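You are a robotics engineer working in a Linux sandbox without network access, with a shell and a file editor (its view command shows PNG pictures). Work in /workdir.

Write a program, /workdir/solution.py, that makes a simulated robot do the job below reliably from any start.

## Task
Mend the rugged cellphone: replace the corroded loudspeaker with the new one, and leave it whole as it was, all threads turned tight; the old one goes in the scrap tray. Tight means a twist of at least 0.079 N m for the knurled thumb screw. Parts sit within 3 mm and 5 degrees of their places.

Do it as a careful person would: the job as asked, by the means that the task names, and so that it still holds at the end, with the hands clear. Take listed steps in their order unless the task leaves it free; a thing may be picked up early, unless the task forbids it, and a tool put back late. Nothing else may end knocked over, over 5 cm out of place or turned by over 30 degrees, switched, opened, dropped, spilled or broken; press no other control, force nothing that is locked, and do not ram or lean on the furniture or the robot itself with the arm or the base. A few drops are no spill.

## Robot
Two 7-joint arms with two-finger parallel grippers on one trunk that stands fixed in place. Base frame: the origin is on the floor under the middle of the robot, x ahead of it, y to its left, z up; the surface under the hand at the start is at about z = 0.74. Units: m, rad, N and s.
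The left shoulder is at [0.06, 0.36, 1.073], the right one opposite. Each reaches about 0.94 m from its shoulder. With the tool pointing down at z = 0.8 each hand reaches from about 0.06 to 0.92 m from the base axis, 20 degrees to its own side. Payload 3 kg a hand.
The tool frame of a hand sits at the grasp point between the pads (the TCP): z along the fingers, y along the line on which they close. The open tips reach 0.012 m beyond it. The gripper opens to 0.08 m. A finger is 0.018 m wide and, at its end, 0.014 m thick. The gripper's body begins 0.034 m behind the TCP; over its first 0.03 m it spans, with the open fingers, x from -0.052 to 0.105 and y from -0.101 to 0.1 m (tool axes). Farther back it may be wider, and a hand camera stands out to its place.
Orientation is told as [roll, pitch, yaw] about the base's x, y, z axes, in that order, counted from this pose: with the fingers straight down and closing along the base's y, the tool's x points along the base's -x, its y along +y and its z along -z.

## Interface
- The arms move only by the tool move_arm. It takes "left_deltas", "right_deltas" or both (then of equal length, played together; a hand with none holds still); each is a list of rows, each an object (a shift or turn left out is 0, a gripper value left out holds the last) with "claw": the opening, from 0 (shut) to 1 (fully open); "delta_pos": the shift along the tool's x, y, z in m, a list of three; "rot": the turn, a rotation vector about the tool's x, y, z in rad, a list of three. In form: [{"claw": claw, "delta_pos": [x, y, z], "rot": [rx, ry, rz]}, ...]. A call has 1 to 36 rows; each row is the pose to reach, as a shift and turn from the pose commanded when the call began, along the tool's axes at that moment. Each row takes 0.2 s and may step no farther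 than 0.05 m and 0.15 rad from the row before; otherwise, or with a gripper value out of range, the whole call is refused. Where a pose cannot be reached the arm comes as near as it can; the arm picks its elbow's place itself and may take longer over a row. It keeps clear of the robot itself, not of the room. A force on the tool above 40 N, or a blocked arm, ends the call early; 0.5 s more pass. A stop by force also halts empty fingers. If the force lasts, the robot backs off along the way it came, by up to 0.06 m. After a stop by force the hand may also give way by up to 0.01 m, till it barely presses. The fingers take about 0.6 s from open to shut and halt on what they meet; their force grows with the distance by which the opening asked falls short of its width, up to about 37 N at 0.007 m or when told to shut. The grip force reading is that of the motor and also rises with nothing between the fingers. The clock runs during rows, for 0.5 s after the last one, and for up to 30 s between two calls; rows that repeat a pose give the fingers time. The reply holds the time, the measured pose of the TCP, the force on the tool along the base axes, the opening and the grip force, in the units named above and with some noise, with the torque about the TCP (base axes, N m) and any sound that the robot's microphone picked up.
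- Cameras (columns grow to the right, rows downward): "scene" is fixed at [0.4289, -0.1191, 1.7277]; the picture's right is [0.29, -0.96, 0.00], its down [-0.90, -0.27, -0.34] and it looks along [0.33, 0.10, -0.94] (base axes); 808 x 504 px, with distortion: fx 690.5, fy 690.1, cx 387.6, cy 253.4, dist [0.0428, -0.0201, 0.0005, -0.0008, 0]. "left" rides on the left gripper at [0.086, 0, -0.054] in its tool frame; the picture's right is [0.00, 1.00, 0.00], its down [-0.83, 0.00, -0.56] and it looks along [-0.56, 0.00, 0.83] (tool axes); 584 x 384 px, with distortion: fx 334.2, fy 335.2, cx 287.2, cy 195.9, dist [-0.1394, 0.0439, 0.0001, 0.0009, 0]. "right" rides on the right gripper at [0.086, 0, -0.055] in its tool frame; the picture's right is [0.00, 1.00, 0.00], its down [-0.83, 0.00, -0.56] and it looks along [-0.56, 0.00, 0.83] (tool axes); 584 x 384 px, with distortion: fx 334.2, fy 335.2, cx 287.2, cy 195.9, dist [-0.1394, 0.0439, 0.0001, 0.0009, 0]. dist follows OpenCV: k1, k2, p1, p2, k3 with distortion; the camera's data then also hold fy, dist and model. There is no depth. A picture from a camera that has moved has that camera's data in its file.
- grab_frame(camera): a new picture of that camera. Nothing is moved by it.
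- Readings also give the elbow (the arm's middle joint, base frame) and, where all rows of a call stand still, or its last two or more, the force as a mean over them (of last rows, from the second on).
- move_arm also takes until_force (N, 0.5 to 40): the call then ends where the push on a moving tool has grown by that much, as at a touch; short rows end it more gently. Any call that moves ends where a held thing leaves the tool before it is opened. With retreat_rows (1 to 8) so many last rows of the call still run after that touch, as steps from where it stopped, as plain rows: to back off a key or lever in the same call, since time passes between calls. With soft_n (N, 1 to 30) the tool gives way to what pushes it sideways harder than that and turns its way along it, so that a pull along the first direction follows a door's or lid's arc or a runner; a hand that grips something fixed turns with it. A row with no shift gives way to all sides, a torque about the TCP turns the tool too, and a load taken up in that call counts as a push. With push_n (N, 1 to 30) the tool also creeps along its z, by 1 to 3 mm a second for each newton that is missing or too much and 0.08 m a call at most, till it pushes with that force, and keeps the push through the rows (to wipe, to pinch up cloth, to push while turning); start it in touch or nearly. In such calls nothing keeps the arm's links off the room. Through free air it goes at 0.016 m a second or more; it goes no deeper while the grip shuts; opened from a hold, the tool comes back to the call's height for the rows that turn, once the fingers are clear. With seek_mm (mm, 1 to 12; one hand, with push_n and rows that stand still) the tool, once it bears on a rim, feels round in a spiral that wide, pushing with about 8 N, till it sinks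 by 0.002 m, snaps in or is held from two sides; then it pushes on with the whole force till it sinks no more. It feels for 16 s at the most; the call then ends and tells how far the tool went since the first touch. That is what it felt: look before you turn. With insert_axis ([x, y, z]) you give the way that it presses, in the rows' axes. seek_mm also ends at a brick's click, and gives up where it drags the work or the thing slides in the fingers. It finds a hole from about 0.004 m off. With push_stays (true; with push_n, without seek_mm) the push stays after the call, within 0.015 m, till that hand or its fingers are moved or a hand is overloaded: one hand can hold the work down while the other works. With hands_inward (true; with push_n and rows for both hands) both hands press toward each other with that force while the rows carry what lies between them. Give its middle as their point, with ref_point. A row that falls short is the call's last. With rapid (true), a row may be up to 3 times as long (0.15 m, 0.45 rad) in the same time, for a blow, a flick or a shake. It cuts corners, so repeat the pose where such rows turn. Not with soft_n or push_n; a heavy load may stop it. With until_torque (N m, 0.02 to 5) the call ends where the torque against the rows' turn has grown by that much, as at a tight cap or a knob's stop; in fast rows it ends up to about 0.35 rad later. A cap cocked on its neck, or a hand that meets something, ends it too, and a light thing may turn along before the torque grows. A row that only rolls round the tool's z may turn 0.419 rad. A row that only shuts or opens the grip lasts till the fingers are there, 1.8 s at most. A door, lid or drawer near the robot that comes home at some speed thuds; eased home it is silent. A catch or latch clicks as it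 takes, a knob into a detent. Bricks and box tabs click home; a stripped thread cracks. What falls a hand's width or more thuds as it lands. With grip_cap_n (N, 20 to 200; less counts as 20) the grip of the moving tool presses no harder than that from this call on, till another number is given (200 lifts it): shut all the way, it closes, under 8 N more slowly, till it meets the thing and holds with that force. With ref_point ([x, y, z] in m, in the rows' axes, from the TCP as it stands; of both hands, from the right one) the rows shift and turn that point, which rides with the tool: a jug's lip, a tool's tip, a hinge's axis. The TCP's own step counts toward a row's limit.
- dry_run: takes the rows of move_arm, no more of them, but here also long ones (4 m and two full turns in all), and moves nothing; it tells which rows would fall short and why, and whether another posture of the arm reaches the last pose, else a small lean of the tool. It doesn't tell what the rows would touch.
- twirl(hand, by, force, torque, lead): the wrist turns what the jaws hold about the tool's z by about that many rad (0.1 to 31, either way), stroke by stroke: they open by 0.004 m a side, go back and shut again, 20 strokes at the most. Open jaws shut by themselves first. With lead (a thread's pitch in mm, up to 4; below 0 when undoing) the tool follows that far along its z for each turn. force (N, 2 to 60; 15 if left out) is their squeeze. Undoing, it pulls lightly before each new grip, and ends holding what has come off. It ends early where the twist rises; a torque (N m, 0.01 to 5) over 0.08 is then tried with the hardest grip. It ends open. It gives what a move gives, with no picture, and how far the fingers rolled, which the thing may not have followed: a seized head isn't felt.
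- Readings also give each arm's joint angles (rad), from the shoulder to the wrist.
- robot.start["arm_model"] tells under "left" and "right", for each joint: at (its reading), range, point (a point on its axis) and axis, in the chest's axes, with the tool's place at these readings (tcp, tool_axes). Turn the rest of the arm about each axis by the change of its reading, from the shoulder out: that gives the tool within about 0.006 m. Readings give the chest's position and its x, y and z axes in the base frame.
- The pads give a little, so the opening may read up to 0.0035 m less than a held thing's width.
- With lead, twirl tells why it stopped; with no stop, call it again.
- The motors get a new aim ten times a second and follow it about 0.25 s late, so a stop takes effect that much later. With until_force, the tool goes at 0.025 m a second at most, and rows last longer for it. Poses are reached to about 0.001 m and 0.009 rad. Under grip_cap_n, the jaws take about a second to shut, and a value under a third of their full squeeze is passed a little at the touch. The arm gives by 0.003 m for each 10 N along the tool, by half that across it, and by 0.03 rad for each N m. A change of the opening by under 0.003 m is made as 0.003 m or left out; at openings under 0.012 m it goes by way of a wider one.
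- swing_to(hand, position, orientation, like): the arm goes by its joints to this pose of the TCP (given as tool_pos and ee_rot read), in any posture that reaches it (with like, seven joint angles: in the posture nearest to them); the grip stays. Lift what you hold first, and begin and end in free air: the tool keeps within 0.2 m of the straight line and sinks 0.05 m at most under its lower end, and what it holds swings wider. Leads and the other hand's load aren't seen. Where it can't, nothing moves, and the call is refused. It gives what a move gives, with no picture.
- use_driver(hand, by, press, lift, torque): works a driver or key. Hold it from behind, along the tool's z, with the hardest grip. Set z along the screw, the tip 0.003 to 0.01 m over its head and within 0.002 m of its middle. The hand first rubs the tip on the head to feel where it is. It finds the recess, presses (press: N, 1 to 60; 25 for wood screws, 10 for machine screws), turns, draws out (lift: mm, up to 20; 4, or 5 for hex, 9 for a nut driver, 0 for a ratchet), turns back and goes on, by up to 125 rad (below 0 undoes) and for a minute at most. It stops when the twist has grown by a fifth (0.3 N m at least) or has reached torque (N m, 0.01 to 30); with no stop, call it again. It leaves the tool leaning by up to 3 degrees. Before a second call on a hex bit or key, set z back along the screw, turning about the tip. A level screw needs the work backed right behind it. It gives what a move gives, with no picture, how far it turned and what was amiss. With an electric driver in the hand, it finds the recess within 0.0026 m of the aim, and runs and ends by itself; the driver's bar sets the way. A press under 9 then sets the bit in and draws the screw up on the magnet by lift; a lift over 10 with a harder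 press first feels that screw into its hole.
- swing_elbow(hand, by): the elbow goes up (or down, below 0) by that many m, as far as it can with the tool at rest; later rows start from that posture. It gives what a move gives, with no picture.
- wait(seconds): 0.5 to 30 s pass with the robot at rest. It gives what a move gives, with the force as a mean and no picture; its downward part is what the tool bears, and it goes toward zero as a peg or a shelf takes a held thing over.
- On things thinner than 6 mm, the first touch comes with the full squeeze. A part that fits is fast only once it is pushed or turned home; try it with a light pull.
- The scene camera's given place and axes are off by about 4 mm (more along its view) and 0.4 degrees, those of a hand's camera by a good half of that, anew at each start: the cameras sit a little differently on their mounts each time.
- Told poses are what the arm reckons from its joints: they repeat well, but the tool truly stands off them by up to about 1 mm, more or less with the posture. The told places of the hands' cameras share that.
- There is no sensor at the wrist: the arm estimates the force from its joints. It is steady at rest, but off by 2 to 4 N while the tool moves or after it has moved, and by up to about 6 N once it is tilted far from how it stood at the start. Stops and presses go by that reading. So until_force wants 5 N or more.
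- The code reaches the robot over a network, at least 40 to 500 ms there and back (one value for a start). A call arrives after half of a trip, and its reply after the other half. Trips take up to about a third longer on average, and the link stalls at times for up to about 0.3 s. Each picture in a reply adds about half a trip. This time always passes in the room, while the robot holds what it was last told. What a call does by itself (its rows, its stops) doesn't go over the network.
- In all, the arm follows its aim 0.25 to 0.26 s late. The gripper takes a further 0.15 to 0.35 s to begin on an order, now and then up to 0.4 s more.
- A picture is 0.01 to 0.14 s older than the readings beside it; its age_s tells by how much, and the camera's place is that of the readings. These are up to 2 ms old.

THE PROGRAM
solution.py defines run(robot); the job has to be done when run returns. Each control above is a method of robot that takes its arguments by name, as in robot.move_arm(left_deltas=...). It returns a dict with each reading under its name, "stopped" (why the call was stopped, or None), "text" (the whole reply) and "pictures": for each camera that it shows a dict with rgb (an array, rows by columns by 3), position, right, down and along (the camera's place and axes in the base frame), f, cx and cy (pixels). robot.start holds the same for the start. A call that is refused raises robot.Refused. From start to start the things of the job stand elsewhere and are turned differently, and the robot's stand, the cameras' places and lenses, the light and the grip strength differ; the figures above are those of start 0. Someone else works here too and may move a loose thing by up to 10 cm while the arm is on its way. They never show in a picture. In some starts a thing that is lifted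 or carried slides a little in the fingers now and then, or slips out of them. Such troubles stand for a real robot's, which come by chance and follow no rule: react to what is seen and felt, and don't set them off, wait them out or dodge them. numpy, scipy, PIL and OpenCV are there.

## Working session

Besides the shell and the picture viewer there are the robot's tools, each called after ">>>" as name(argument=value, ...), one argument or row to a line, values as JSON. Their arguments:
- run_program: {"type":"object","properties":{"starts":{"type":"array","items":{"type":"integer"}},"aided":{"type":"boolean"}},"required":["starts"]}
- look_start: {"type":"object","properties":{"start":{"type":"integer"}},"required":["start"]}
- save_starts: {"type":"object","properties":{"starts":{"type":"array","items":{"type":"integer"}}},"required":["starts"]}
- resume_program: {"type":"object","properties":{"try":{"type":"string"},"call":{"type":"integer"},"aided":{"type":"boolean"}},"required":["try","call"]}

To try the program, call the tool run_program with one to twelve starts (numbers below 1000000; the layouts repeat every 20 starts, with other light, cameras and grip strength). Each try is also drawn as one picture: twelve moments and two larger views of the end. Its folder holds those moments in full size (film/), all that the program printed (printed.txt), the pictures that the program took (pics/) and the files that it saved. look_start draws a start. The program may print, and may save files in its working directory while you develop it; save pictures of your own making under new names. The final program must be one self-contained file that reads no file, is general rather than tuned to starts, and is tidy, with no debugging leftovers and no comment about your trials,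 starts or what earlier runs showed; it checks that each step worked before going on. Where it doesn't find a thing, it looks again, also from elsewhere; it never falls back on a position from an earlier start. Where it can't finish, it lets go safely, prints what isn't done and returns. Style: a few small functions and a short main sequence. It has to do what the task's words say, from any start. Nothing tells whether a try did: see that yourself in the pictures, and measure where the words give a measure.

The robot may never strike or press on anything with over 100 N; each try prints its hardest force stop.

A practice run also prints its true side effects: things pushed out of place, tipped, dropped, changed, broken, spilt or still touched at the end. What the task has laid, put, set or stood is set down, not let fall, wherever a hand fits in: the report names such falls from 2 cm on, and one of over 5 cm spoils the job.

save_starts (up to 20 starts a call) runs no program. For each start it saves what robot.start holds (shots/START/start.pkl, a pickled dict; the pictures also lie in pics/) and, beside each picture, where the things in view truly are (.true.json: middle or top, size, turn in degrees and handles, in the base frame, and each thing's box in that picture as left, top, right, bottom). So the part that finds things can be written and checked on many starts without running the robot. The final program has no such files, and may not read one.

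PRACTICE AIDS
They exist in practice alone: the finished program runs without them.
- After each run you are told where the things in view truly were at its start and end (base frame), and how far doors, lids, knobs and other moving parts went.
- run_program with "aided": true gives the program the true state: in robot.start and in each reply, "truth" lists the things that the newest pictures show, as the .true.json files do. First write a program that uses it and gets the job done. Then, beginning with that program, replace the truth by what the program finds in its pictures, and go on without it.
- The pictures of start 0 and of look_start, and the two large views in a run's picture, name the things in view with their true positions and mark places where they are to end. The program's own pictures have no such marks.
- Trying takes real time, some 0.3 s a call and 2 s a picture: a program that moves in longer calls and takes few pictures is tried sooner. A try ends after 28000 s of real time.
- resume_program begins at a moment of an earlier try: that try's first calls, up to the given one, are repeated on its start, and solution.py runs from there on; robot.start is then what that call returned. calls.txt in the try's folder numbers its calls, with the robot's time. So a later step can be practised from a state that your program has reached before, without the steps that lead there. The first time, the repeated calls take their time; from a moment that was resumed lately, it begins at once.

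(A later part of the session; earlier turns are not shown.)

```bash
cd /workdir/dev; sed -n 330,660p sol.py
```

```text
        best_yaw = np.where(score > best, yaw, best_yaw)
        best = np.maximum(score, best)
    for _ in range(3):
        row, column = np.unravel_index(np.argmax(best), best.shape)
        x, y = (np.array([row, column]) - len(best) // 2) * cell
        yield near @ pose(x, y, 0, best_yaw[row, column]) @ lie, 3 + 2 * cell / look.pixel_size(near)
        cv2.circle(best, (int(column), int(row)), max(2, border // 3), -1e9, -1)


def search(look, part, near, spread, turn=np.pi):
    """The poses near a pose, and tilted like it, at which a picture shows the part; the likeliest first."""
    flat = level(near)
    guesses = candidates(look, part.model, flat, spread, min(turn, part.twin / 2), np.linalg.inv(flat) @ near)
    found = [fit([look], part, at, LEVEL, reach) for at, reach in [*guesses, (near, 8)]]
    return [at for at, match in sorted(found, key=lambda each: -each[1]) if match > 0.45]


def extent(part):
    """Half the part's length."""
    return np.abs(part.model[:, 0, 0]).max()


def shapes(part):
    """The part with each of its models, and the pitch at which that holds."""
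    return [(part, 0.0)] + [(part._replace(model=model), pitch) for model, pitch in part.guises]


def bare(look, near):
    """A map of the table round a place: 1 in the cells that show nothing else."""
    top, seen = look.top_view(pose(*near[:2, 3], TABLE), CELLS, CELL)
    tint = np.log(np.maximum(top, 0) + 10)
    tint -= np.median(tint[seen], 0)
    shade = tint.mean(2)
    return np.uint8(seen & (np.abs(tint - shade[..., None]).max(2) < 0.1) & (np.abs(shade) < 0.5))


def free_spots(look, near, needed):
    """The places on the table with so much bare room round them, the nearest first."""
    room = cv2.distanceTransform(np.pad(bare(look, near), 1), cv2.DIST_L2, 5)[1:-1, 1:-1] * CELL
    steps = (np.argwhere(room > needed) - CELLS) * CELL
    return (pose(*(near[:2, 3] + step), TABLE) for step in sorted(steps, key=np.linalg.norm))


def anyhow(looks, part, near, spread):
    """The poses, in any attitude and at any height, at which several looks show the part, each with a score
    that is high where it matches well, shows its face and has bare table round it; the best first."""
    lies = [(shape, pose(pitch=pitch)) for shape, pitch in shapes(part)]
    if part.width > SMALL:
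        lies += [(part, pose(**{way: by})) for way in ('pitch', 'roll') for by in (0.35, -0.35, 0.7, -0.7)]
    found, alone = [], cv2.blur(np.mean([bare(look, near) for look in looks], 0), (11, 11))
    for look, (shape, lie) in product(looks, lies):
        for at, _ in candidates(look, shape.model, pose(*near[:2, 3], TABLE + 0.02), spread,
                                np.pi if tilt(lie) else part.twin / 2, lie):
            ray = look.camera[:3, 3] - at[:3, 3]
            at = max((pose(*ray / ray[2] * up) @ at for up in np.arange(-0.021, 0.04, 0.003)),
                     key=lambda at: sum(each.match(shape, at) for each in looks))
            for reach in (16, 8) if part.width > SMALL else (8,):
                at, match = fit(looks, shape, at, LEVEL if part.twin == ROUND else FREE, reach)
            if match > 0.52 and min(at[2, 3], (at @ pose(z=-part.height))[2, 3]) > TABLE - 0.004:
                cell = np.clip((at - near)[:2, 3] / CELL + CELLS, 0, 2 * CELLS).astype(int)
                found.append((match + 0.15 * (shape is part) + 0.4 * alone[tuple(cell)], at))
    return sorted(found, key=lambda each: -each[0])


# ---------------------------------------------------------------- moving

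class Hand:
    """One arm with its camera. Rows count from the pose last told, so that is kept as `aim`."""

    def __init__(self, robot, side):
        self.robot, self.side, self.sign, self.load = robot, side, {'left': 1, 'right': -1}[side], None
        self.read(robot.start)
        self.aim = self.at
        self.shoulder = np.add(robot.start['chest position'], robot.start['arm_model'][side]['point'][0])
        low, high = robot.start['arm_model'][side]['range'][6]
        self.wrist_middle, self.wrist_reach = (low + high) / 2, (high - low) / 2 - 0.1
        picture, camera = robot.start['pictures'][side], np.eye(4)
        camera[:3] = np.transpose([picture[key] for key in ('right', 'down', 'along', 'position')])
        self.mount = nudge(np.eye(4), offset(self.at, camera))

    def read(self, reply):
        roll, pitch, yaw = reply[self.side + '_ee_rot']
        self.at = pose(*reply[self.side + '_tool_pos'], yaw, pitch) @ pose(roll=roll)
        self.width, self.stopped = reply[self.side + '_width'], reply['stopped']
        self.swivel, self.wrist = reply[self.side + '_joint angles'][2::4]
        self.twist = reply[self.side + '_torque'][2]

    def bearing(self, at):
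        return np.arctan2(*(at[:3, 3] - self.shoulder)[1::-1])

    def strain(self, at):
        """How far a place lies beyond reach with the fingers straight down."""
        return max(0.0, np.linalg.norm((at[:3, 3] - self.shoulder)[:2]) - REACH)

    def easy_yaw(self, at):
        """The yaw at which the wrist would stand in the middle of its range at that place."""
        return (numbers(self.aim)[3] - self.sign * (self.wrist - self.wrist_middle)
                + self.bearing(at) - self.bearing(self.aim))

    def facing(self, at):
        """The two wrists are mirror images: the right hand takes things the other way round."""
        return at if self.side == 'left' else at @ pose(yaw=np.pi)

    def leaning(self, at):
        """The pose with the fingers leaning outward as far as is needed to reach it."""
        out, lean = self.bearing(at), np.eye(4)
        lean[:3, 3] = at[:3, 3]
        return lean @ pose(yaw=out, pitch=-5 * self.strain(at)) @ pose(yaw=-out) @ np.linalg.inv(lean) @ at

    def over(self, at):
        """The pose high enough for the fingers and their load to pass over everything."""
        return at_height(at, max(at[2, 3], TABLE + CLEAR + TIPS + (self.load.height if self.load else 0.014)))

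    def play(self, path, opening=None, **options):
        steps = [offset(self.aim @ FLIP, at @ FLIP).tolist() for at in path]
        rows = [dict(delta_pos=step[:3], rot=step[3:]) for step in steps]
        if opening is not None:
            rows[0]['claw'] = min(opening / 0.08, 1.0)
        self.read(self.robot.move_arm(**{self.side + '_deltas': rows}, **options))
        self.aim = self.at if self.stopped else path[-1]
        if self.load and (self.width < self.load.width - 0.005 or 'left the tool' in (self.stopped or '')):
            self.load = None
            raise Slipped('a part has slipped out of the fingers')

    def move(self, goal, opening=None, step=None, settle=0, **options):
        """Goes straight to a pose, turning the way round that the wrist allows."""
        pace, turn = (0.008, 0.08) if self.load else (0.04, 0.12)
        start, end, middle = numbers(self.aim), numbers(goal), self.easy_yaw(goal)
        end[3] = middle + np.clip(wrap(end[3] - middle), -self.wrist_reach, self.wrist_reach)
        rows = max(np.linalg.norm((end - start)[:3]) / (step or pace), np.linalg.norm((end - start)[3:]) / turn)
        goal = pose(*end)
        path = [pose(*each) for each in np.linspace(start, end, int(rows) + 2)[1:]] + [goal] * settle
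        for first in range(0, len(path), 25):
            self.play(path[first:first + 25], opening, **options)
            if self.stopped and options:
                return
            if self.stopped:
                raise Stuck(f'the {self.side} arm was stopped: {self.stopped}')
        if settle:
            miss = offset(goal, self.at)
            self.aim = nudge(goal, miss / 2 if np.linalg.norm(miss * [1, 1, 1, 0.1, 0.1, 0.1]) < 0.0025 else miss)

    def lower(self, goal, force=6, step=0.002):
        """Goes down gently to a pose, or as far as it can; gives the height that is left."""
        self.move(goal, step=step, until_force=force)
        if self.stopped:
            self.aim = at_height(goal, self.at[2, 3])
        return self.at[2, 3] - goal[2, 3]

    def seek(self):
        self.play([self.aim] * 3, push_n=8, seek_mm=3)
        self.aim = self.at

    def rise(self):
        self.move(self.over(self.aim), step=0.006, until_force=20)
        if self.stopped:
            raise Stuck(f'the {self.side} hand is caught')

    def jaws(self, opening):
        self.load = None
        self.play([self.aim], opening)

    def twirl(self, screw, **options):
        """Sets the open jaws on a screw's head and turns it; gives the reply."""
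        self.jaws(SCREW.width + 0.008)
        self.move(pose(*screw[:2, 3], screw[2, 3] + SCREW.rise, numbers(self.at)[3]), step=0.002)
        reply = self.robot.twirl(hand=self.side, **options)
        self.read(reply)
        self.aim = self.at
        return reply

    def look(self, view):
        """Takes a picture from a pose. An elbow that has sagged is raised first, lest the shoulder wind up."""
        if abs(self.swivel) > 0.4:
            self.read(self.robot.swing_elbow(hand=self.side, by=0.2))
        self.move(view, None if self.load else 0.08, settle=2)
        return Look(self.robot.grab_frame(camera=self.side)['pictures'][self.side], self.at, self.mount)

    def view(self, at, height):
        """The pose at that height over a place from which the camera has it in sight."""
        back = min(0.0, 0.054 - 0.6 * height)
        return self.leaning(self.over(self.facing(level(at)) @ pose(back, 0, height)))

    def overview(self, at, height, yaw):
        """The pose that high over the table from which the camera looks outward at a place."""
        return self.leaning(pose(*at[:2, 3], TABLE + height, yaw) @ pose(0.054 - 0.6 * height))

    def retire(self):
        self.move(pose(0.45, self.sign * 0.4, TABLE + 0.26), 0.08)


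def calibrate(hand, shell):
    """Finds how the camera truly sits on the hand, from views of the shell from all sides."""
    easy = hand.easy_yaw(shell)
    views = [(1, 0.0, 0.16), (1, 0.07, 0.06), (1, -0.07, 0.06), (2, 0.0, 0.045), (0, 0.0, 0.045), (-1, 0.0, 0.08),
             (-2, 0.0, 0.045)]
    looks = [hand.look(hand.leaning(pose(*shell[:3, 3], easy + hand.sign * yaw) @ pose(0, aside, up)))
             for yaw, aside, up in views]
    found = search(looks[0], SHELL, shell, 0.03, 0.2)
    shell, step = at_height(found[0], shell[2, 3]) if found else shell, np.zeros(12)
    give = np.r_[FLAT, [0.01] * 3, [0.004] * 3]
    for pixels in (20, 12, 7, 4, 2, 2):
        model = SHELL.model if pixels < 5 else SHELL.model[SHELL.model[:, 0, 0] < 0.015]
        edges = [(look, look.edges(model, nudge(shell, step[:6]), pixels)) for look in looks]
        step = solve(lambda x: np.concatenate([
            look.misses(each, nudge(shell, x[:6]), look.hand @ nudge(hand.mount, x[6:])) for look, each in edges]),
            step, give, pixels)
        for look in looks:
            look.camera = look.hand @ nudge(hand.mount, step[6:])
    if np.median([look.match(SHELL, nudge(shell, step[:6])) for look in looks]) < 0.6:
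        raise Stuck(f'the pictures of the {hand.side} camera make no sense')
    hand.mount = nudge(hand.mount, step[6:])


def measure(hand, part, near):
    """The pose of a part that lies about like that, from two close looks; or None."""
    view = hand.view(near, 0.045)
    aside = hand.look(view @ pose(0, -np.copysign(0.04, view[0, 1]), 0.02))
    for shape in [shape for shape, pitch in shapes(part) if pitch == 0]:
        for at in search(aside, shape, near, 0.02, 0.3)[:1]:
            looks = [aside, hand.look(hand.view(at, 0.045))]
            at, match = fit(looks, shape, at, LOOSE)
            buried = at[2, 3] - part.height - 0.012 * tilt(at) < TABLE - 0.003
            if match > (0.8 if buried else part.least):
                top = near[2, 3] if abs(at[2, 3] - near[2, 3]) < (0.0015 if part.width else 0.003) else at[2, 3]
                return fit(looks, shape, at_height(level(at), top), FLAT, 4)[0] if tilt(at) < 0.05 else at
    return None


def plainly(part, at, before):
    """Of the poses that look the same, the one that is turned as before, or, if overturned, that pitches forward."""
    if tilt(at) > STEEP:
        return at @ pose(yaw=np.pi) if numbers(at)[4] < 0 and part.twin <= np.pi else at
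    turn = numbers(at)[3] - numbers(before)[3]
    return at @ pose(yaw=wrap(turn, part.twin) - turn)


def grasp(hand, part, grip, gap):
    """Sets the jaws round a part with that gap each side and shuts them; tells whether they hold it."""
    grip = at_height(grip, max(grip[2, 3], TABLE + TIPS + 0.0037 * tilt(grip)))
    hand.move(hand.over(grip @ pose(z=0.013)), part.width + 2 * gap, settle=1)
    if hand.lower(grip, 8) < max(0.002, TIPS - part.rise - 0.0035):
        hand.jaws(0.0)
    if abs(hand.width + 0.001 - part.width) < 0.002:
        return True
    let_go(hand, part, gap)
    return False


def let_go(hand, part, gap=GAP):
    hand.jaws(part.width + 2 * gap)
    hand.rise()


def way_out(hand, at):
    """The direction in which the most bare table lies beside a pose, within the hand's reach."""
    free = cv2.blur(np.float32(bare(hand.look(hand.overview(at, 0.25, 0.0)), at)), (11, 11))

    def room(way):
        cells = np.round(CELLS + np.outer(way, np.linspace(0.02, 0.08, 7)) / CELL).astype(int)
        return free[tuple(cells)].mean() - 5 * hand.strain(pose(*0.05 * way) @ at)

    return max((np.array([np.cos(turn), np.sin(turn)]) for turn in np.pi * spaced(24)), key=room)


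def drag(hand, part, at):
    """Draws a part clear with the shut fingers on its top; gives the pose that it should then have."""
    way = 0.045 * way_out(hand, at)
    top = pose(*place(at, np.array([0, 0, -0.004])), 0.0 if part.twin == ROUND else numbers(hand.facing(at))[3])
    hand.move(hand.over(hand.leaning(raised(top, 0.04))), 0.0, settle=3)
    hand.lower(at_height(hand.aim, TABLE + TIPS))
    hand.play([pose(*way * share) @ hand.aim for share in np.arange(1, 37) / 36], push_n=7, until_force=12)
    hand.aim = hand.at
    hand.rise()
    return pose(*(hand.at - top)[:2, 3]) @ at


def lift(hand, part, at):
    """Lifts the gripped part from its pose; gives its pose in the hand, which the jaws have centred."""
    x, _, z, yaw, pitch, _ = numbers(np.linalg.inv(hand.at) @ at)
    hand.load = part._replace(height=part.height + extent(part) * abs(np.sin(pitch)))
    hand.rise()
    return pose(x, 0, z, np.pi * round(yaw / np.pi), pitch)


def lay_down(hand):
    """Lowers the load till it or the fingers touch, and lets go."""
    hand.lower(at_height(hand.aim, TABLE + TIPS))
    let_go(hand, hand.load)


def tumble(hand, part, at, spot):
    """Lays a gripped part that has overturned at a spot, as near upright as it can rest; gives its pose then."""
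    grip = lift(hand, part, at)
    rests = [pitch for _, pitch in shapes(part) if pitch > 0 or part.twin != ROUND]
    rest = min(rests, key=lambda pitch: (pitch < tilt(grip) - STEEP - 0.1, pitch))
    goal = spot @ pose(z=0.01, yaw=hand.bearing(spot) - hand.sign * np.pi / 2, pitch=rest)
    hand.move(raised(hand.over(goal @ np.linalg.inv(grip)), 0.008), settle=2)
    lay_down(hand)
    return goal


def carry(hand, grip, goal):
    """Carries the part over its goal, a long one lengthwise lest it roll over in a fall.
    Gives its pose in the hand as it is then seen."""
    end = hand.over(hand.leaning(goal @ np.linalg.inv(grip)))
    if hand.load.width > SMALL and apart(hand.aim, end) > 0.03:
        for at in [pose(*each[:3, 3], heading(hand.aim, end)) for each in (hand.aim, end)]:
            hand.move(hand.leaning(at))
    look = hand.look(end)
    fits = [(*fit([look], hand.load, look.hand @ raised(grip, -slid), HELD, 12), slid)
            for slid in np.arange(0, TIPS - hand.load.rise, 0.004)]
    at, match, _ = max(fits, key=lambda each: each[1] - 5 * each[2])
    return np.linalg.inv(look.hand) @ at if match > hand.load.least else grip


def put(hand, grip, goal, slack):
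    """Lowers the held part to its goal, feeling for it if it lands on a rim; tells whether it got there."""
    down = hand.leaning(goal @ np.linalg.inv(grip))
    hand.move(at_height(down, hand.aim[2, 3] - 0.003))
    if hand.lower(raised(down, -0.005)) - 0.005 > slack:
        hand.seek()
    return abs(hand.at[2, 3] - down[2, 3]) < slack


def point(hand, grip, phone):
    """The held screw's pose in the hand, by its tip as seen against the bare table beside the phone."""
    look = hand.look(hand.over(pose(phone[0, 3] - 0.02, phone[1, 3] + 0.13)))
    at, match = fit([look], TIP, look.hand @ grip, SIDEWAYS, 14)
    return np.linalg.inv(look.hand) @ at if match > TIP.least else grip
```

```bash
cd /workdir/dev; sed -n 660,960p sol.py; cat hook.py; cat ed.py; cat res.py; cat f.sh; cat sm.py
```

```text
def tap(hand, grip, goal, depth):
    """Lowers the held screw lightly toward its goal; gives how far it sinks, were that in a hole of this depth."""
    down = hand.leaning(goal @ np.linalg.inv(grip))
    if hand.stopped:
        hand.move(at_height(hand.aim, max(hand.aim[2, 3], down[2, 3] + depth) + 0.004))
    hand.move(at_height(down, hand.aim[2, 3]))
    hand.lower(raised(down, depth + 0.001))
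    return depth + 0.005 - hand.lower(raised(down, -0.005), step=0.001)


def insert(hand, grip, goal, depth):
    """Feels for a hole with the held screw; tells whether it went in, and gives its pose in the hand.
    The screw may have slid by as much as a shallow hole is deep, so there the rim is felt first."""
    rim = tap(hand, grip, goal @ pose(y=0.004), depth) if depth < 0.005 else 0.0
    for x, y in TAPS:
        if abs(rim) > 0.0015:
            break
        sunk = tap(hand, grip, goal @ pose(x, y), depth)
        if not hand.stopped or sunk - rim > 0.5 * depth:
            return bool(hand.stopped), grip
        rim = min(rim, sunk)
    return False, raised(grip, rim)


def undo(hand, at, tight):
    """Turns the gripped screw from its pose till it comes off its thread; gives its pose then."""
    left = 1.12 * (tight + THREAD - at[2, 3]) / MM / PITCH * 2 * np.pi
    for _ in range(14):
        left += hand.twirl(at_height(at, tight), by=-31, force=20, lead=-PITCH)['fingers rolled']
        if hand.width < SCREW.width + 0.003 and left < 0:
            hand.jaws(0.0)
            return pose(*at[:2, 3], tight + 0.0095, numbers(hand.at)[3])
    raise Stuck('a thumb screw does not come off')


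def stroke(hand):
    """Turns the screw on a little with the hardest grip; gives the twist that it bore."""
    hand.jaws(0.0)
    hand.play([hand.aim @ pose(yaw=-turn) for turn in (0.03, 0.06, 0.09)])
    twist = hand.twist
    hand.jaws(SCREW.width + 0.008)
    return twist - hand.twist


def tighten(hand, at):
    """Turns a screw down to a pose and then tight; gives the twist that it is felt to bear."""
    for _ in range(8):
        if hand.twirl(raised(at, 0.003), by=31, force=15, lead=PITCH, torque=0.1)['stopped']:
            hand.move(pose(*at[:2, 3], at[2, 3] + SCREW.rise, hand.easy_yaw(at) + 1), settle=1)
            twists = [stroke(hand) for _ in range(8)]
            if np.mean(twists) > 0.6 * TIGHT:
                while len(twists) < 16 or len(twists) < 40 and np.mean(twists[6:]) < TIGHT:
                    twists.append(stroke(hand))
                hand.rise()
                return np.mean(twists[6:])
    raise Stuck('a thumb screw does not take')


# ---------------------------------------------------------------- the job

# mark: the thing by which the place is found (None: the base); at: the part's pose on it;
# slack: in the depth felt; play and turn: in the pose seen
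Seat = namedtuple('Seat', 'mark at slack play turn', defaults=(0.0015, 0.002, 0.05))


class Bench:
    """The two hands, and where each thing was last seen."""

    def __init__(self, robot):
        self.hands = Hand(robot, 'left'), Hand(robot, 'right')
        self.hand, self.seen, self.phone, self.dragged = self.hands[1], {}, None, []

    def use(self, hand):
        if hand is not self.hand:
            self.hand.retire()
        self.hand = hand
        return hand

    def hand_for(self, *places):
        return self.use(min(self.hands, key=lambda hand: max(map(hand.strain, places))))

    def where(self, seat):
        return seat.at if seat.mark is None else self.seen[seat.mark.name] @ seat.at

    def sight(self, part, near):
        for height, yaw in product((0.33, 0.26), (0.0, 0.6, -0.6)):
            for at in search(self.hand.look(self.hand.overview(near, height, yaw)), part, near, height * 0.9):
                self.seen[part.name] = at_height(at, near[2, 3])
                return
        raise Stuck(f'the {part.name} is nowhere to be seen')

    def sightings(self, part, near):
        """Rough poses at which a part may lie, seen from higher up and several sides; the doubtful ones last."""
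        far, doubtful = self.phone[0, 3], []
        others = {UPPER.name, LOWER.name, OLD.name, NEW.name} & set(self.seen) - {part.name}
        for height, spread in ((0.13, 0.1), (0.2, 0.16), (0.33, 0.28)):
            middle = pose(min(near[0, 3], far), near[1, 3])
            looks = [self.hand.look(self.hand.overview(middle, height, yaw)) for yaw in (0.6, 0.0, -0.6)]
            tried = []
            for score, at in anyhow(looks, part, near, spread):
                if (len(tried) < 4 and at[0, 3] < far + 0.145 and at[2, 3] < TABLE + 0.07
                        and all(apart(at, self.seen[name]) > 0.012 for name in others)
                        and all(apart(at, other) > 0.008 or abs(tilt(at) - tilt(other)) > 0.3
                                for other in tried + self.dragged * int(score < 1.1))):
                    tried.append(at)
                    if tilt(at) < STEEP or score > 0.85:
                        yield at
                    else:
                        doubtful.append((score, at))
        if doubtful:
            yield max(doubtful, key=lambda each: each[0])[1]

    def find(self, part, lost=None):
        """Measures a part where it was last seen, or else looks for it round there or where it was lost."""
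        near = self.seen[part.name] if lost is None else lost
        for guess in chain([near] if lost is None and tilt(near) < STEEP else [], self.sightings(part, near)):
            guess = plainly(part, guess, self.seen[part.name])
            at = measure(self.hand, part, guess) if tilt(guess) < STEEP else guess
            if at is not None:
                self.seen[part.name] = plainly(part, at, guess)
                return self.seen[part.name]
        raise Stuck(f'the {part.name} is nowhere to be seen')

    def free_spot(self, near, room, hands):
        """The nearest place on this side of the phone that these hands reach, if possible with so much room."""
        far = self.phone[0, 3]
        for share, back in product((1.0, 0.7), (0.0, 0.15)):
            middle = pose(min(near[0, 3], far) - back, near[1, 3])
            look = self.hand.look(self.hand.overview(middle, 0.33 + back / 2, 0.0))
            for spot in free_spots(look, near, share * room):
                if spot[0, 3] <= far and all(hand.strain(spot) == 0 for hand in hands):
                    return spot
        raise Stuck('there is no room to lay a part down')

    def survey(self):
        """Finds the things from high up, and learns each camera on the closed phone."""
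        left, right = self.hands
        self.use(left)
        self.sight(SHELL, pose(0.65, 0.15, TABLE + CLEAR, ALONG))
        self.phone = self.seen[SHELL.name]
        calibrate(left, self.phone)
        self.phone = phone = self.find(SHELL)
        self.sight(STAND, pose(phone[0, 3], phone[1, 3] + 0.15, TABLE + STAND.height))
        calibrate(self.use(right), phone)
        for part in (TRAY, REST):
            self.sight(part, pose(phone[0, 3], phone[1, 3] - 0.2, TABLE + part.height, ALONG))
        for part, x, z in ((POSTS, 0, -2.5), (FRAME, 0, -10.6), (BATTERY, 0, -2.5), (POCKET, 27, -20), (OLD, 27, -13),
                           (UPPER, -55, 10), (LOWER, 55, 10)):
            self.seen[part.name] = phone @ pose(x * MM, 0, z * MM)
        self.seen[NEW.name] = pose(*self.seen[REST.name][:2, 3], TABLE + 0.019, ALONG)

    def take(self, part, seat=None):
        """Grips a part, found by its seat or by itself; gives its pose. One that is hemmed in is taken crosswise
        or drawn clear first, and one that has overturned is set right."""
        hand, spot, misses, self.dragged = self.hand, None, 0, []
        for attempt in range(2 * TRIES):
            at = self.find(seat.mark) @ seat.at if seat and attempt < 2 else self.find(part)
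            turn = pose(yaw=np.pi / 2 * (misses % 2 and part.width < SMALL and tilt(at) < STEEP))
            held = part._replace(width=min(part.width, 0.02)) if turn[1, 0] else part
            if spot is None and (tilt(at) > STEEP or held.width < part.width):
                spot = self.free_spot(at, 0.11, [hand])
            if tilt(at) < STEEP or part.width > SMALL:
                grip = hand.leaning(eased(hand.facing(at @ turn) @ pose(z=part.rise), STEEP))
            else:
                grip = level(at @ pose(z=-0.004)) @ pose(pitch=LEAN * (apart(at, spot) < 0.03)) @ pose(z=0.004)
            if not grasp(hand, held, grip, GAP / 2 if misses % 2 else GAP):
                misses += 1
                if misses % 2 == 0:
                    self.dragged.append(at)
                    self.seen[part.name] = drag(hand, part, at)
            elif spot is None or held.width == part.width and tilt(np.linalg.inv(grip) @ at) < 0.25:
                return at @ turn
            else:
                self.seen[part.name], misses = tumble(hand, held, at @ turn, spot) @ turn.T, 0
        raise Stuck(f'the {part.name} cannot be gripped')

    def set_down(self, part, at, seat):
        """Carries the gripped part from its pose into a seat, and lets go once it is felt to be in."""
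        hand = self.hand
        grip = lift(hand, part, at)
        for attempt in range(4):
            if attempt:
                hand.rise()
                if seat.mark and part.width < SMALL:
                    self.find(seat.mark)
            goal = self.seen[part.name] = self.where(seat)
            if part.twin == ROUND:
                seated, grip = insert(hand, point(hand, grip, self.phone), goal, seat.slack)
            else:
                grip = carry(hand, grip, goal)
                seated = put(hand, grip, goal, seat.slack)
            if seated:
                return let_go(hand, part)
        return lay_down(hand)

    def bring(self, part, seat, source=None):
        """Takes a part from where it lies and sets it into a seat."""
        hand = self.hand_for(self.seen[part.name], self.where(seat))
        if seat.mark:
            self.find(seat.mark)
        for attempt in range(TRIES):
            try:
                at = self.take(part, None if attempt else source)
                tight = self.phone[2, 3] + 0.010
                if part.twin == ROUND and abs(at[2, 3] - tight) < 0.006:
                    at = undo(hand, at, tight)
                self.set_down(part, at, seat)
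                at = self.find(part)
            except Slipped:
                hand.rise()
                at = self.find(part, lost=hand.at)
            if seat.mark in (TRAY, STAND):
                self.find(seat.mark)
            miss = offset(self.where(seat), at)
            miss[5] = wrap(miss[5], part.twin)
            if np.linalg.norm(miss[:3]) < seat.play and np.linalg.norm(miss[3:]) < seat.turn:
                return
        raise Stuck(f'the {part.name} does not get to its place')

    def lay_aside(self, part, hands):
        self.hand_for(self.seen[part.name])
        spot = self.free_spot(self.phone, max(extent(part), part.width / 2 + 0.022) + 0.016, hands)
        yaw = heading(self.phone, spot) if part.width > SMALL else ALONG
        self.bring(part, Seat(None, spot @ pose(z=part.height, yaw=yaw), 0.003, 0.02, 0.5))

    def fit_speaker(self):
        if all(hand.strain(self.seen[NEW.name]) + hand.strain(self.seen[POCKET.name]) for hand in self.hands):
            self.lay_aside(NEW, self.hands)
        self.bring(NEW, Seat(POCKET, pose(0.0003, 0, 0.007)))

    def screw_in(self, screw, socket, hole):
        self.bring(screw, hole, socket)
        home = raised(self.take(screw, hole), -THREAD)
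        twist, self.seen[screw.name] = tighten(self.hand, home), home
        if abs(self.find(screw)[2, 3] - home[2, 3]) > 0.003:
            raise Stuck(f'the {screw.name} stands proud')
        if twist < TIGHT:
            print(f'The {screw.name} may not be tight: the fingers slip on it at {twist:.3f} N m.')


def plan(bench):
    """The steps of the job: what each one is, and the call that does it."""
    screws = [(screw, Seat(STAND, pose(0, 0.025 * way, 0.0205), 0.0085, 0.004, 0.3),
               Seat(SHELL, pose(-0.055 * way, 0, 0.0142, -ALONG), 0.0038, 0.0035, 0.3))
              for screw, way in ((UPPER, 1), (LOWER, -1))]
    stack = [(SHELL, Seat(POSTS, pose(z=0.0025))), (BATTERY, Seat(FRAME, pose(-0.001, 0, 0.008), play=0.0025)),
             (FRAME, Seat(POSTS, pose(z=-0.0081)))]
    return ([('find the things', bench.survey)]
            + [(f'take out the {screw.name}', bench.bring, screw, socket, hole._replace(at=raised(hole.at, -THREAD)))
               for screw, socket, hole in screws]
            + [(f'take off the {part.name}', bench.lay_aside, part, bench.hands[:1]) for part, _ in stack]
            + [('scrap the old loudspeaker', bench.bring, OLD, Seat(TRAY, pose(z=-0.011), 0.005, 0.042, np.inf)),
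               ('fit the new loudspeaker', bench.fit_speaker)]
            + [(f'put back the {part.name}', bench.bring, part, seat) for part, seat in reversed(stack)]
            + [(f'turn the {screw.name} tight', bench.screw_in, screw, *seats) for screw, *seats in screws])


def run(robot):
    bench = Bench(robot)
    steps = plan(bench)
    troubles = Stuck, Slipped, robot.Refused
    try:
        while steps:
            _, step, *arguments = steps[0]
            step(*arguments)
            steps.pop(0)
    except troubles as trouble:
        print(f'Stopped, as {trouble}. Not done:', '; '.join(step[0] for step in steps))
    try:
        if bench.hand.load:
            lay_down(bench.hand)
        bench.hand.rise()
        bench.hand.retire()
    except troubles as trouble:
        print(f'The hands may not be clear, as {trouble}.')


# ======================================================================== development hook
import pickle, time, json, os, traceback
np.set_printoptions(suppress=True, linewidth=250, precision=1, floatmode='fixed')
LOG = open('log.txt', 'w')
DEV = dict(calls=0, looks=0, truth=None, t=0, bench=None)
def log(*a): print(f"{DEV['calls']:4d} {DEV['t']:7.1f}", *a, file=LOG, flush=True)
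def show(m): n = numbers(m); return np.r_[n[:3] * 1000, np.degrees(n[3:])]
def small(s): return np.r_[s[:3] * 1000, np.degrees(s[3:])]
KEYS = {'rear shell': 'shell', 'battery': 'battery', 'inner frame': 'frame', 'new loudspeaker': 'new loud', 'corroded loudspeaker': 'corroded',
        'open phone': 'rugged', 'speaker pocket': 'rugged', 'screw stand': 'screw stand', 'scrap tray': 'scrap tray', 'spare part rest': 'part rest'}
def true_of(part, near):
    T = [t for t in DEV['truth'] or [] if KEYS.get(part.name, 'thumb') in t['name'] and 'centre' in t]
    if not T: return None
    t = min(T, key=lambda t: np.linalg.norm(np.array(t['centre'][:2]) - near[:2, 3]))
    return [round(v * 1000) for v in t['centre']] + [t['yaw'], t['tilt']]
START = None; TRUTHS = []
class Spy:
    def __init__(s, robot): s.robot, s.start, s.Refused = robot, {**(pickle.loads(__import__('base64').b64decode(START)) if START else {}), **{k: v for k, v in robot.start.items() if not (START and k == 'pictures')}}, robot.Refused
    def __getattr__(s, name):
        def call(**kw):
            r = getattr(s.robot, name)(**kw); DEV['calls'] += 1
            if r.get('truth'): DEV['truth'] = r['truth']['things'] if isinstance(r['truth'], dict) else r['truth']
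            if r.get('truth'): TRUTHS.append((DEV['calls'], r.get('time_s'), DEV['truth']))
            if name == 'grab_frame': return r
            DEV['t'] = r['time_s']
            h = kw.get('hand') or ('left' if 'right_deltas' not in kw else 'right')
            rows = kw.get(h + '_deltas', [])
            extra = [l[:150] for l in r['text'].split('\n') if not l.startswith(('left_', 'right_', 'chest', 'time_s', 'left joints', 'right joints')) and 'by as much as was asked' not in l and not (l.startswith('stops so far') and not r['stopped'])]
            log('   ', name[:5], h[0], len(rows), {k: v for k, v in kw.items() if 'deltas' not in k and k != 'hand'} or '', np.r_[np.array(r[h + '_tool_pos']) * 1000, np.degrees(r[h + '_ee_rot'][::-1])],
                'J', np.round(np.degrees(r[h + '_joint angles'])).astype(int)[[0, 1, 2, 4, 6]], 'F', np.array(r[h + '_force']), 'Tz', r[h + '_torque'][2], 'w', r[h + '_width'], 'g', r[h + '_grasp_force'], 'STOP' if r['stopped'] else '', extra or '')
            return r
        return call
_look = Hand.look
def look_(self, view):
    l = _look(self, view); DEV['looks'] += 1; l.n = DEV['looks']
    p = dict(l.lens); p['rgb'] = cv2.imencode('.png', p['rgb'])[1]
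    pickle.dump(dict(pic=p, hand=l.hand, mount=self.mount, truth=DEV['truth'], side=self.side, load=self.load and self.load.name), open(f'L{l.n:03d}.pkl', 'wb'))
    return l
Hand.look = look_
_fit = fit
def fit(looks, part, guess, give, reach=8):
    at, match = _fit(looks, part, guess, give, reach)
    if len(looks) == 2 or give is HELD and match > 0.5 or give is SIDEWAYS:
        kind = 'HELD' if give is HELD or give is SIDEWAYS else 'FLAT' if give is FLAT else 'LOOSE'
        log('  fit', kind, part.name, [l.n for l in looks], show(at), round(float(match), 2), 'step', small(offset(guess, at)), 'true', true_of(part, at))
        DEV.setdefault('fits', []).append(dict(kind=kind, part=part.name, looks=[l.n for l in looks], at=at, match=match, guess=guess))
        pickle.dump(DEV['fits'], open('fits.pkl', 'wb'))
    return at, match
_calibrate = calibrate
def calibrate(hand, shell):
    m = hand.mount; _calibrate(hand, shell); log('calibrated', hand.side, small(offset(m, hand.mount)))
_put = put
def put(hand, grip, goal, slack):
    part = hand.load; log('put', part.name, 'grip', show(grip), 'goal', show(goal)); r = _put(hand, grip, goal, slack)
    log('put done', r, 'dz', round((hand.at @ grip)[2, 3] * 1000 - goal[2, 3] * 1000, 1), 'true', true_of(part, goal)); return r
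_insert = insert
def insert(hand, grip, goal, depth):
    c = DEV['calls']; log('insert grip', show(grip), 'goal', show(goal)); r = _insert(hand, grip, goal, depth)
    log('put done', r[0], 'dz', round((hand.at @ grip)[2, 3] * 1000 - goal[2, 3] * 1000, 1), 'taps', round((DEV['calls'] - c) / 4), 'true', true_of(SCREW, goal)); return r
_stroke = stroke
def stroke(hand):
    r = _stroke(hand); log('twist', round(r, 2), true_of(SCREW, hand.at)); return r
_sight = Bench.sight
def sight(self, part, near):
    _sight(self, part, near); log('sighted', part.name, show(self.seen[part.name]), 'true', true_of(part, self.seen[part.name]))
Bench.sight = sight
_anyhow = anyhow
def anyhow(looks, part, near, spread):
    r = _anyhow(looks, part, near, spread); log('anyhow', part.name, [l.n for l in looks], [(round(float(q), 2), show(a)) for q, a in r[:2]], 'true', true_of(part, near)); return r
_grasp = grasp
def grasp(hand, part, grip, gap):
    r = _grasp(hand, part, grip, gap); log('grasp', 'ok' if r else 'NOGRIP', part.name, show(grip), 'true', true_of(part, grip)); return r
_drag = drag
def drag(hand, part, at):
    r = _drag(hand, part, at); log('drag', show(at), show(r), 'true', true_of(part, at)); return r
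_tumble = tumble
def tumble(hand, part, at, spot):
    r = _tumble(hand, part, at, spot); log('tumbled', part.name, show(at), '->', show(r)); return r
RESUME = None; LAST = None; LOST = None
_plan = plan
def plan(bench):
    DEV['bench'] = bench; steps = list(enumerate(_plan(bench)))
    if RESUME:
        import base64; st = pickle.loads(base64.b64decode(RESUME))
        bench.seen = st['seen']; bench.phone = st['phone']; steps = steps[st['step']:]; DEV['calls'] = st['calls']
        for h, m, a in zip(bench.hands, st['mounts'], st['aims']):
            h.mount, h.aim = m, h.at if LOST else a
            if h.side == st['working']: bench.hand = h
        if LOST: bench.seen[LOST[0]] = pose(LOST[1] / 1000, LOST[2] / 1000, 0.75, ALONG)
    def wrapped(k, text, f, args):
        def go():
            log('=== step', k, text); DEV['step'] = k
            pickle.dump(dict(step=k, calls=DEV['calls'], seen=bench.seen, mounts=[h.mount for h in bench.hands], aims=[h.aim for h in bench.hands], working=bench.hand.side, phone=bench.phone), open(f"state{k}.pkl", 'wb'))
            f(*args)
        return text, go
    return [wrapped(k, s[0], s[1], s[2:]) for k, s in steps if LAST is None or k <= LAST]
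_run = run
def run(robot):
    t0 = time.process_time(); rng = np.random.default_rng(int(abs(robot.start['left_tool_pos'][0] * 1e4 + robot.start['pictures']['scene']['f'] * 1e3)) if 'scene' in robot.start.get('pictures', {}) else 1)
    for k in RANDOM: DROPS[k] = rng.uniform(0.1, 0.9)
    try: _run(Spy(robot))
    except Exception:
        log(traceback.format_exc()); print(traceback.format_exc()[-600:])
    pickle.dump(TRUTHS, open('truths.pkl', 'wb'))
    log('end; cpu', time.process_time() - t0); print('calls', DEV['calls'], 'looks', DEV['looks'], 't', DEV['t'])

# fault injection: DROPS[step] = share of the first long carry at which the jaws open
DROPS = {}; RANDOM = []
_play = Hand.play
def play(self, path, opening=None, **options):
    if self.load and DEV.get('step') in DROPS and apart(self.aim, path[-1]) > 0.06 and not options:
        share = DROPS.pop(DEV['step']); k = int(len(path) * share); path = path[:k + 4]
        steps = [offset(self.aim @ FLIP, at @ FLIP).tolist() for at in path]
        rows = [dict(delta_pos=s[:3], rot=s[3:]) for s in steps]; rows[min(k, len(rows) - 1)]['claw'] = min(1, (self.load.width + 0.012) / 0.08)
        self.read(self.robot.move_arm(**{self.side + '_deltas': rows})); self.aim = path[-1]
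        part, self.load = self.load, None; self.play([self.aim] * 5); DEV['dropped'] = part
        log('DROPPED', part.name, 'hand', show(self.at), 'true', true_of(part, self.at))
        raise Slipped
    return _play(self, path, opening, **options)
Hand.play = play
s = open('/workdir/dev/sol.py').read()
def rep(a, b, n=1):
    global s
    assert s.count(a) == n, (s.count(a), a)
    s = s.replace(a, b)
def between(a, b, new):
    global s
    i = s.index(a); j = s.index(b, i) if b else len(s)
    s = s[:i] + new + s[j:]
def save(extra=''):
    open('/workdir/dev/sol.py', 'w').write(s)
    open('/workdir/solution.py', 'w').write(s + open('/workdir/dev/hook.py').read() + extra)
"""res.py RUN STEP [LAST] [extra.py]: make solution.py for resume_program"""
import sys, pickle, base64
run, k = sys.argv[1], sys.argv[2]
raw = open(f'/workdir/runs/{run}/state{k}.pkl', 'rb').read(); st = pickle.loads(raw)
s0 = pickle.load(open('/workdir/shots/0/start.pkl', 'rb'))
start = dict(arm_model=s0['arm_model'], pictures={h: {k: v for k, v in s0['pictures'][h].items() if k != 'rgb'} for h in ('left', 'right')})
out = open('/workdir/dev/sol.py').read() + open('/workdir/dev/hook.py').read()
out += f"\nRESUME = {base64.b64encode(raw)!r}\nSTART = {base64.b64encode(pickle.dumps(start))!r}\n"
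for a in sys.argv[3:]: out += open(a).read() if a.endswith('.py') else f'LAST = {a}\n'
open('/workdir/solution.py', 'w').write(out); print('resume', run, 'call', st['calls'])
f () 
{ 
    awk -v a=$2 -v b=$3 '$1>=a && $1<=b' ../runs/$1/log.txt | grep -v "fit FLAT" | sed "s/'until_force'/uf/; s/thumb screw//; s/array//g; s/  */ /g; s/ Tz [^ ]*//" | cut -c1-${4:-190}
}
g () 
{ 
    awk -v a=$2 -v b=$3 '$1>=a && $1<=b' ../runs/$1/log.txt | grep -E "anyhow|LOOSE|grasp|drag|push_n|STOP|DROP|tumble" | sed -E "s/array//g; s/ +/ /g; s/ J \[[^]]*\]//; s/ Tz [^ ]*//; s/step \[[^]]*\]//; s/corroded loudspeaker/OLD/; s/'until_force'/uf/; s/, \([0-9.]+, \(\[[^]]*\]\)\)//" | cut -c1-${4:-170}
}
"""sm.py RUN...: one short summary per try"""
import sys, re, glob
for pat in sys.argv[1:]:
  for d in sorted(glob.glob(f'/workdir/runs/{pat}*'), key=lambda s: (s.split('/')[-1][:3], int(s.split('start')[-1]))):
    L = open(d + '/log.txt').read().split('\n'); out = []; tw = []; grip = 0; low = {}
    for l in L:
        n = l.split()[0] if l.strip() else ''
        if '=== step' in l: step = l.split('step')[1].split()[0]; out.append(f'|{step}')
        m = re.search(r' g ([\d.]+)', l)
        if m: grip = max(grip, float(m.group(1)))
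        if 'seek_mm' in l:
            m = re.search(r'first touch: \[([^\]]*)', l); out.append('seek' + (str([round(float(x) * 1000, 1) for x in m.group(1).split(',')]).replace(' ', '') if m else '?'))
        if 'put done' in l:
            m = re.search(r'put done (\w+) dz (\S+)', l); t = re.search(r'taps (\d+)', l); out.append(('ok' if m.group(1) == 'True' else f'FAIL@{n}:') + m.group(2) + (f'x{t.group(1)}' if t and t.group(1) != '1' else ''))
        if 'left the tool' in l: out.append(f'SLIP@{n}')
        if ' twist ' in l and 'twirl' not in l: out.append('t' + l.split('twist')[1].split()[0][-2:].replace('.', ''))
        m = re.search(r'fit (HELD|LOOSE) (.*?) \[[\d, ]*\] \[[^\]]*\] ([\d.]+) step \[([^\]]*)\]', l)
        if m:
            st = [float(x) for x in m.group(4).split()]; q = float(m.group(3)); name = m.group(2)
            if m.group(1) == 'HELD' and q > 0.6 and (max(map(abs, st[:3])) > 1.2 or max(map(abs, st[3:])) > 1.5): out.append(f'HELD@{n}:{q}{st}'.replace(' ', ''))
            if m.group(1) == 'LOOSE' and q < 0.78: out.append(f'low@{n}:{name.split()[-1]}={q}')
        if 'DROPPED' in l: out.append(f'DROP@{n}')
        if ' anyhow ' in l: m = re.search(r'true \[\d+, -?\d+, (\d+), \S+ ([\d.]+)', l); out.append('any' + (f'(z{m.group(1)},t{float(m.group(2)):.0f})' if m else ''))
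        if 'NOGRIP' in l: out.append(f'NOGRIP@{n}')
        if ' drag ' in l: out.append(f'drag@{n}')
        if ' tumbled ' in l: out.append(f'tumble@{n}')
        if 'Traceback' in l: out.append('CRASH')
        if 'thud' in l or 'crack' in l: out.append(f'SOUND@{n}')
    print(d.split('/')[-1], f'g{grip:.0f}', ' '.join(out)); 
    p = open(d + '/printed.txt').read().strip().split('\n')
    if len(p) > 1: print('    ', p[0][:130])
```

```bash
cd /workdir/dev; . ./f.sh; python3 sm.py 049_start122 049_start123 049_start124 049_start125 049_start126 | cut -c1-900; ls ../runs/049_start123 | head -30 | tr '\n' ' '; cat lk.py
```

```text
049_start122 g35 |0 |1 ok3.0 |2 DROP@115 any(z749,t0) ok-0.3 |3 ok0.2 |4 DROP@190 any(z761,t41) any(z761,t41) NOGRIP@210 any(z761,t41) NOGRIP@221 drag@228 any(z761,t41) any(z761,t41) any(z761,t41) NOGRIP@250 any(z761,t41) any(z761,t41) any(z761,t41)
     Stopped, as the battery is nowhere to be seen. Not done: take off the battery; take off the inner frame; scrap the old loudspeaker
049_start123 g37 |0 |1 DROP@75 any(z748,t90) any(z748,t90) tumble@105 any(z748,t90) tumble@122 any(z746,t58) ok-0.5 |2 HELD@174:1.0[1.3,0.1,0.0,0.0,-0.0,-0.0] ok3.0 |3 HELD@202:0.9[-0.1,0.1,4.0,-0.0,-0.2,0.1] ok0.2 |4 DROP@228 any(z761,t42) any(z761,t42) NOGRIP@251 any(z761,t42) NOGRIP@263 drag@269 any(z761,t42) any(z761,t42) any(z761,t42) NOGRIP@296 any(z761,t42) NOGRIP@307 drag@313 any(z761,t42) any(z761,t42) any(z761,t42) NOGRIP@344 any(z761,t42) NOGRIP@357 drag@364 any(z761,t41) NOGRIP@377 any(z761,t41) NOGRIP@392 drag@399 any(z761,t41) NOGRIP@412 any(z761,t41) NOGRIP@427 drag@434 any(z761,t41) NOGRIP@447 any(z761,t41) NOGRIP@462 drag@469
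     Stopped, as the battery cannot be gripped. Not done: take off the battery; take off the inner frame; scrap the old loudspeaker; fi
049_start124 g39 |0 |1 DROP@74 any(z749,t0) low@93:screw=0.77 ok0.2 |2 ok1.4 |3 DROP@164 any(z757,t6) HELD@188:0.62[-0.1,-0.0,3.5,-0.0,2.2,0.2] ok2.9 |4 HELD@211:1.0[1.0,0.0,3.1,-0.0,-0.4,0.1] ok-0.7 |5 DROP@233 any(z754,t12) ok0.4 |6 DROP@281 any(z743,t0) NOGRIP@304 tumble@325 SLIP@338 any(z743,t0) SLIP@365
     Stopped, as the left hand is caught. Not done: scrap the old loudspeaker; fit the new loudspeaker; put back the inner frame; put b
049_start125 g34 |0 |1 ok1.8 |2 SOUND@110 DROP@110 any(z754,t3) any(z754,t3) any(z754,t3) any(z754,t3) any(z754,t3) any(z754,t3) NOGRIP@158 any(z754,t3) any(z754,t3) NOGRIP@174 drag@180 any(z54,t90) any(z54,t90) any(z54,t90) NOGRIP@205 any(z54,t90) any(z54,t90) any(z54,t90) NOGRIP@228 drag@235 any(z54,t90) any(z54,t90) any(z54,t90) NOGRIP@261 any(z754,t3) any(z754,t3) NOGRIP@277 drag@283 any(z54,t90) any(z54,t90) any(z54,t90) NOGRIP@306 any(z54,t90) any(z54,t90) any(z54,t90) NOGRIP@332 drag@339 any(z754,t3) any(z754,t3) any(z754,t3) NOGRIP@361 any(z754,t3) any(z754,t3) NOGRIP@378 drag@385 any(z54,t90) any(z54,t90) any(z54,t90) NOGRIP@407 any(z754,t3) any(z754,t3) NOGRIP@423 drag@429
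     Stopped, as the lower thumb screw cannot be gripped. Not done: take out the lower thumb screw; take off the rear shell; take off t
049_start126 g32 |0 |1 HELD@73:1.0[1.4,0.0,-0.0,0.0,-0.0,-0.0] ok1.8 |2 DROP@114 any(z749,t3) ok-0.3 |3 ok0.2 |4 SLIP@186 any(z775,t0) HELD@210:1.0[0.1,-0.0,3.5,-0.0,-0.4,-0.1] ok-0.1 |5 DROP@232 any(z750,t8) ok0.7 |6 ok-0.3 low@285:loudspeaker=0.49 |7 DROP@305 any(z775,t51) any(z775,t51) low@324:loudspeaker=0.4 any(z775,t51) NOGRIP@343 any(z775,t51) low@353:loudspeaker=0.59 NOGRIP@357 drag@363 any(z775,t51) NOGRIP@373 any(z775,t51) low@383:loudspeaker=0.58 any(z775,t51) low@393:loudspeaker=0.53 NOGRIP@398 drag@404 any(z775,t51) NOGRIP@421 any(z775,t51) low@434:loudspeaker=0.66 any(z775,t51) low@447:loudspeaker=0.43 NOGRIP@453 drag@461 any(z775,t51) NOGRIP@473 any(z775,t45) NOGRIP@485 drag@491 any(z775,t45) NOGRIP@503 any(z775,t45) any(z775,t45) NOGRIP@520 drag@529 any(z775,t45) NOGRIP@546 any(z775,t45) NOGRIP@566 drag@573
     Stopped, as the new loudspeaker cannot be gripped. Not done: fit the new loudspeaker; put back the inner frame; put back the batte
L001.pkl L002.pkl L003.pkl L004.pkl L005.pkl L006.pkl L007.pkl L008.pkl L009.pkl L010.pkl L011.pkl L012.pkl L013.pkl L014.pkl L015.pkl L016.pkl L017.pkl L018.pkl L019.pkl L020.pkl L021.pkl L022.pkl L023.pkl L024.pkl L025.pkl L026.pkl L027.pkl L028.pkl L029.pkl L030.pkl import sys; sys.path.insert(0, '/workdir/dev')
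import pickle, importlib, sol
from sol import *
np.set_printoptions(suppress=True, linewidth=250, precision=2, floatmode='fixed')
def show(m): n = numbers(m); return np.r_[n[:3] * 1000, np.degrees(n[3:])]
def small(s): return np.r_[s[:3] * 1000, np.degrees(s[3:])]
def get(run, n):
    d = pickle.load(open(f'/workdir/runs/{run}/L{n:03d}.pkl', 'rb')); p = dict(d['pic']); p['rgb'] = cv2.imdecode(p['rgb'], 1)
    l = Look(p, d['hand'], d['mount']); l.d = d; l.n = n; return l
def fits(run): return pickle.load(open(f'/workdir/runs/{run}/fits.pkl', 'rb'))
def draw(l, part=None, at=None, size=420, gamma=0.8):
    im = l.lens['rgb']
    if part is None: c = np.array([292, 192.]); half = 292
    else:
        uv = l.pixels(place(at, l.outline(part.model, at)[:, 0])); c = (uv.max(0) + uv.min(0)) / 2; half = max((uv.max(0) - uv.min(0)).max() * 0.6, 35)
    k = size / 2 / half
    out = cv2.warpAffine(((im / 255.) ** gamma * 255).astype(np.uint8), np.array([[k, 0, size / 2 - k * c[0]], [0, k, size / 2 - k * c[1]]]), (size, size), flags=cv2.INTER_CUBIC)[:, :, ::-1].copy()
    if part is not None:
        for p in (uv - c) * k + size / 2: cv2.circle(out, (int(p[0] * 8), int(p[1] * 8)), 10, (255, 0, 255), -1, cv2.LINE_AA, 3)
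        for p in (l.edges(part.model, at, 2)[1] - c) * k + size / 2: cv2.circle(out, (int(p[0] * 8), int(p[1] * 8)), 8, (0, 255, 0), -1, cv2.LINE_AA, 3)
    cv2.putText(out, str(l.n), (4, 14), 0, 0.5, (255, 0, 255), 1)
    return out
def sheet(ims, cols, out='/workdir/dev/a.png'):
    ims = list(ims)
    while len(ims) % cols: ims.append(0 * ims[0])
    cv2.imwrite(out, np.vstack([np.hstack(ims[i:i + cols]) for i in range(0, len(ims), cols)]))
def raw(run, ns, cols=4, scale=0.7, out='/workdir/dev/a.png'):
    ims = []
    for n in ns:
        i = cv2.resize(get(run, n).lens['rgb'][:, :, ::-1], None, fx=scale, fy=scale, interpolation=cv2.INTER_AREA).copy(); cv2.putText(i, str(n), (4, 14), 0, 0.5, (255, 0, 255), 1); ims.append(i)
    sheet(ims, cols, out)
if __name__ == '__main__': raw(sys.argv[1], [int(a) for a in sys.argv[2:]])
def old(run, tag, mount):
    d = pickle.load(open(f'/workdir/runs/{run}/{tag}.pkl', 'rb')); t = np.eye(4); t[:3, :3] = d['R']; t[:3, 3] = d['p']
    l = Look(d['pic'], t @ FLIP, mount); l.n = run[:3] + tag; l.d = d; return l
```

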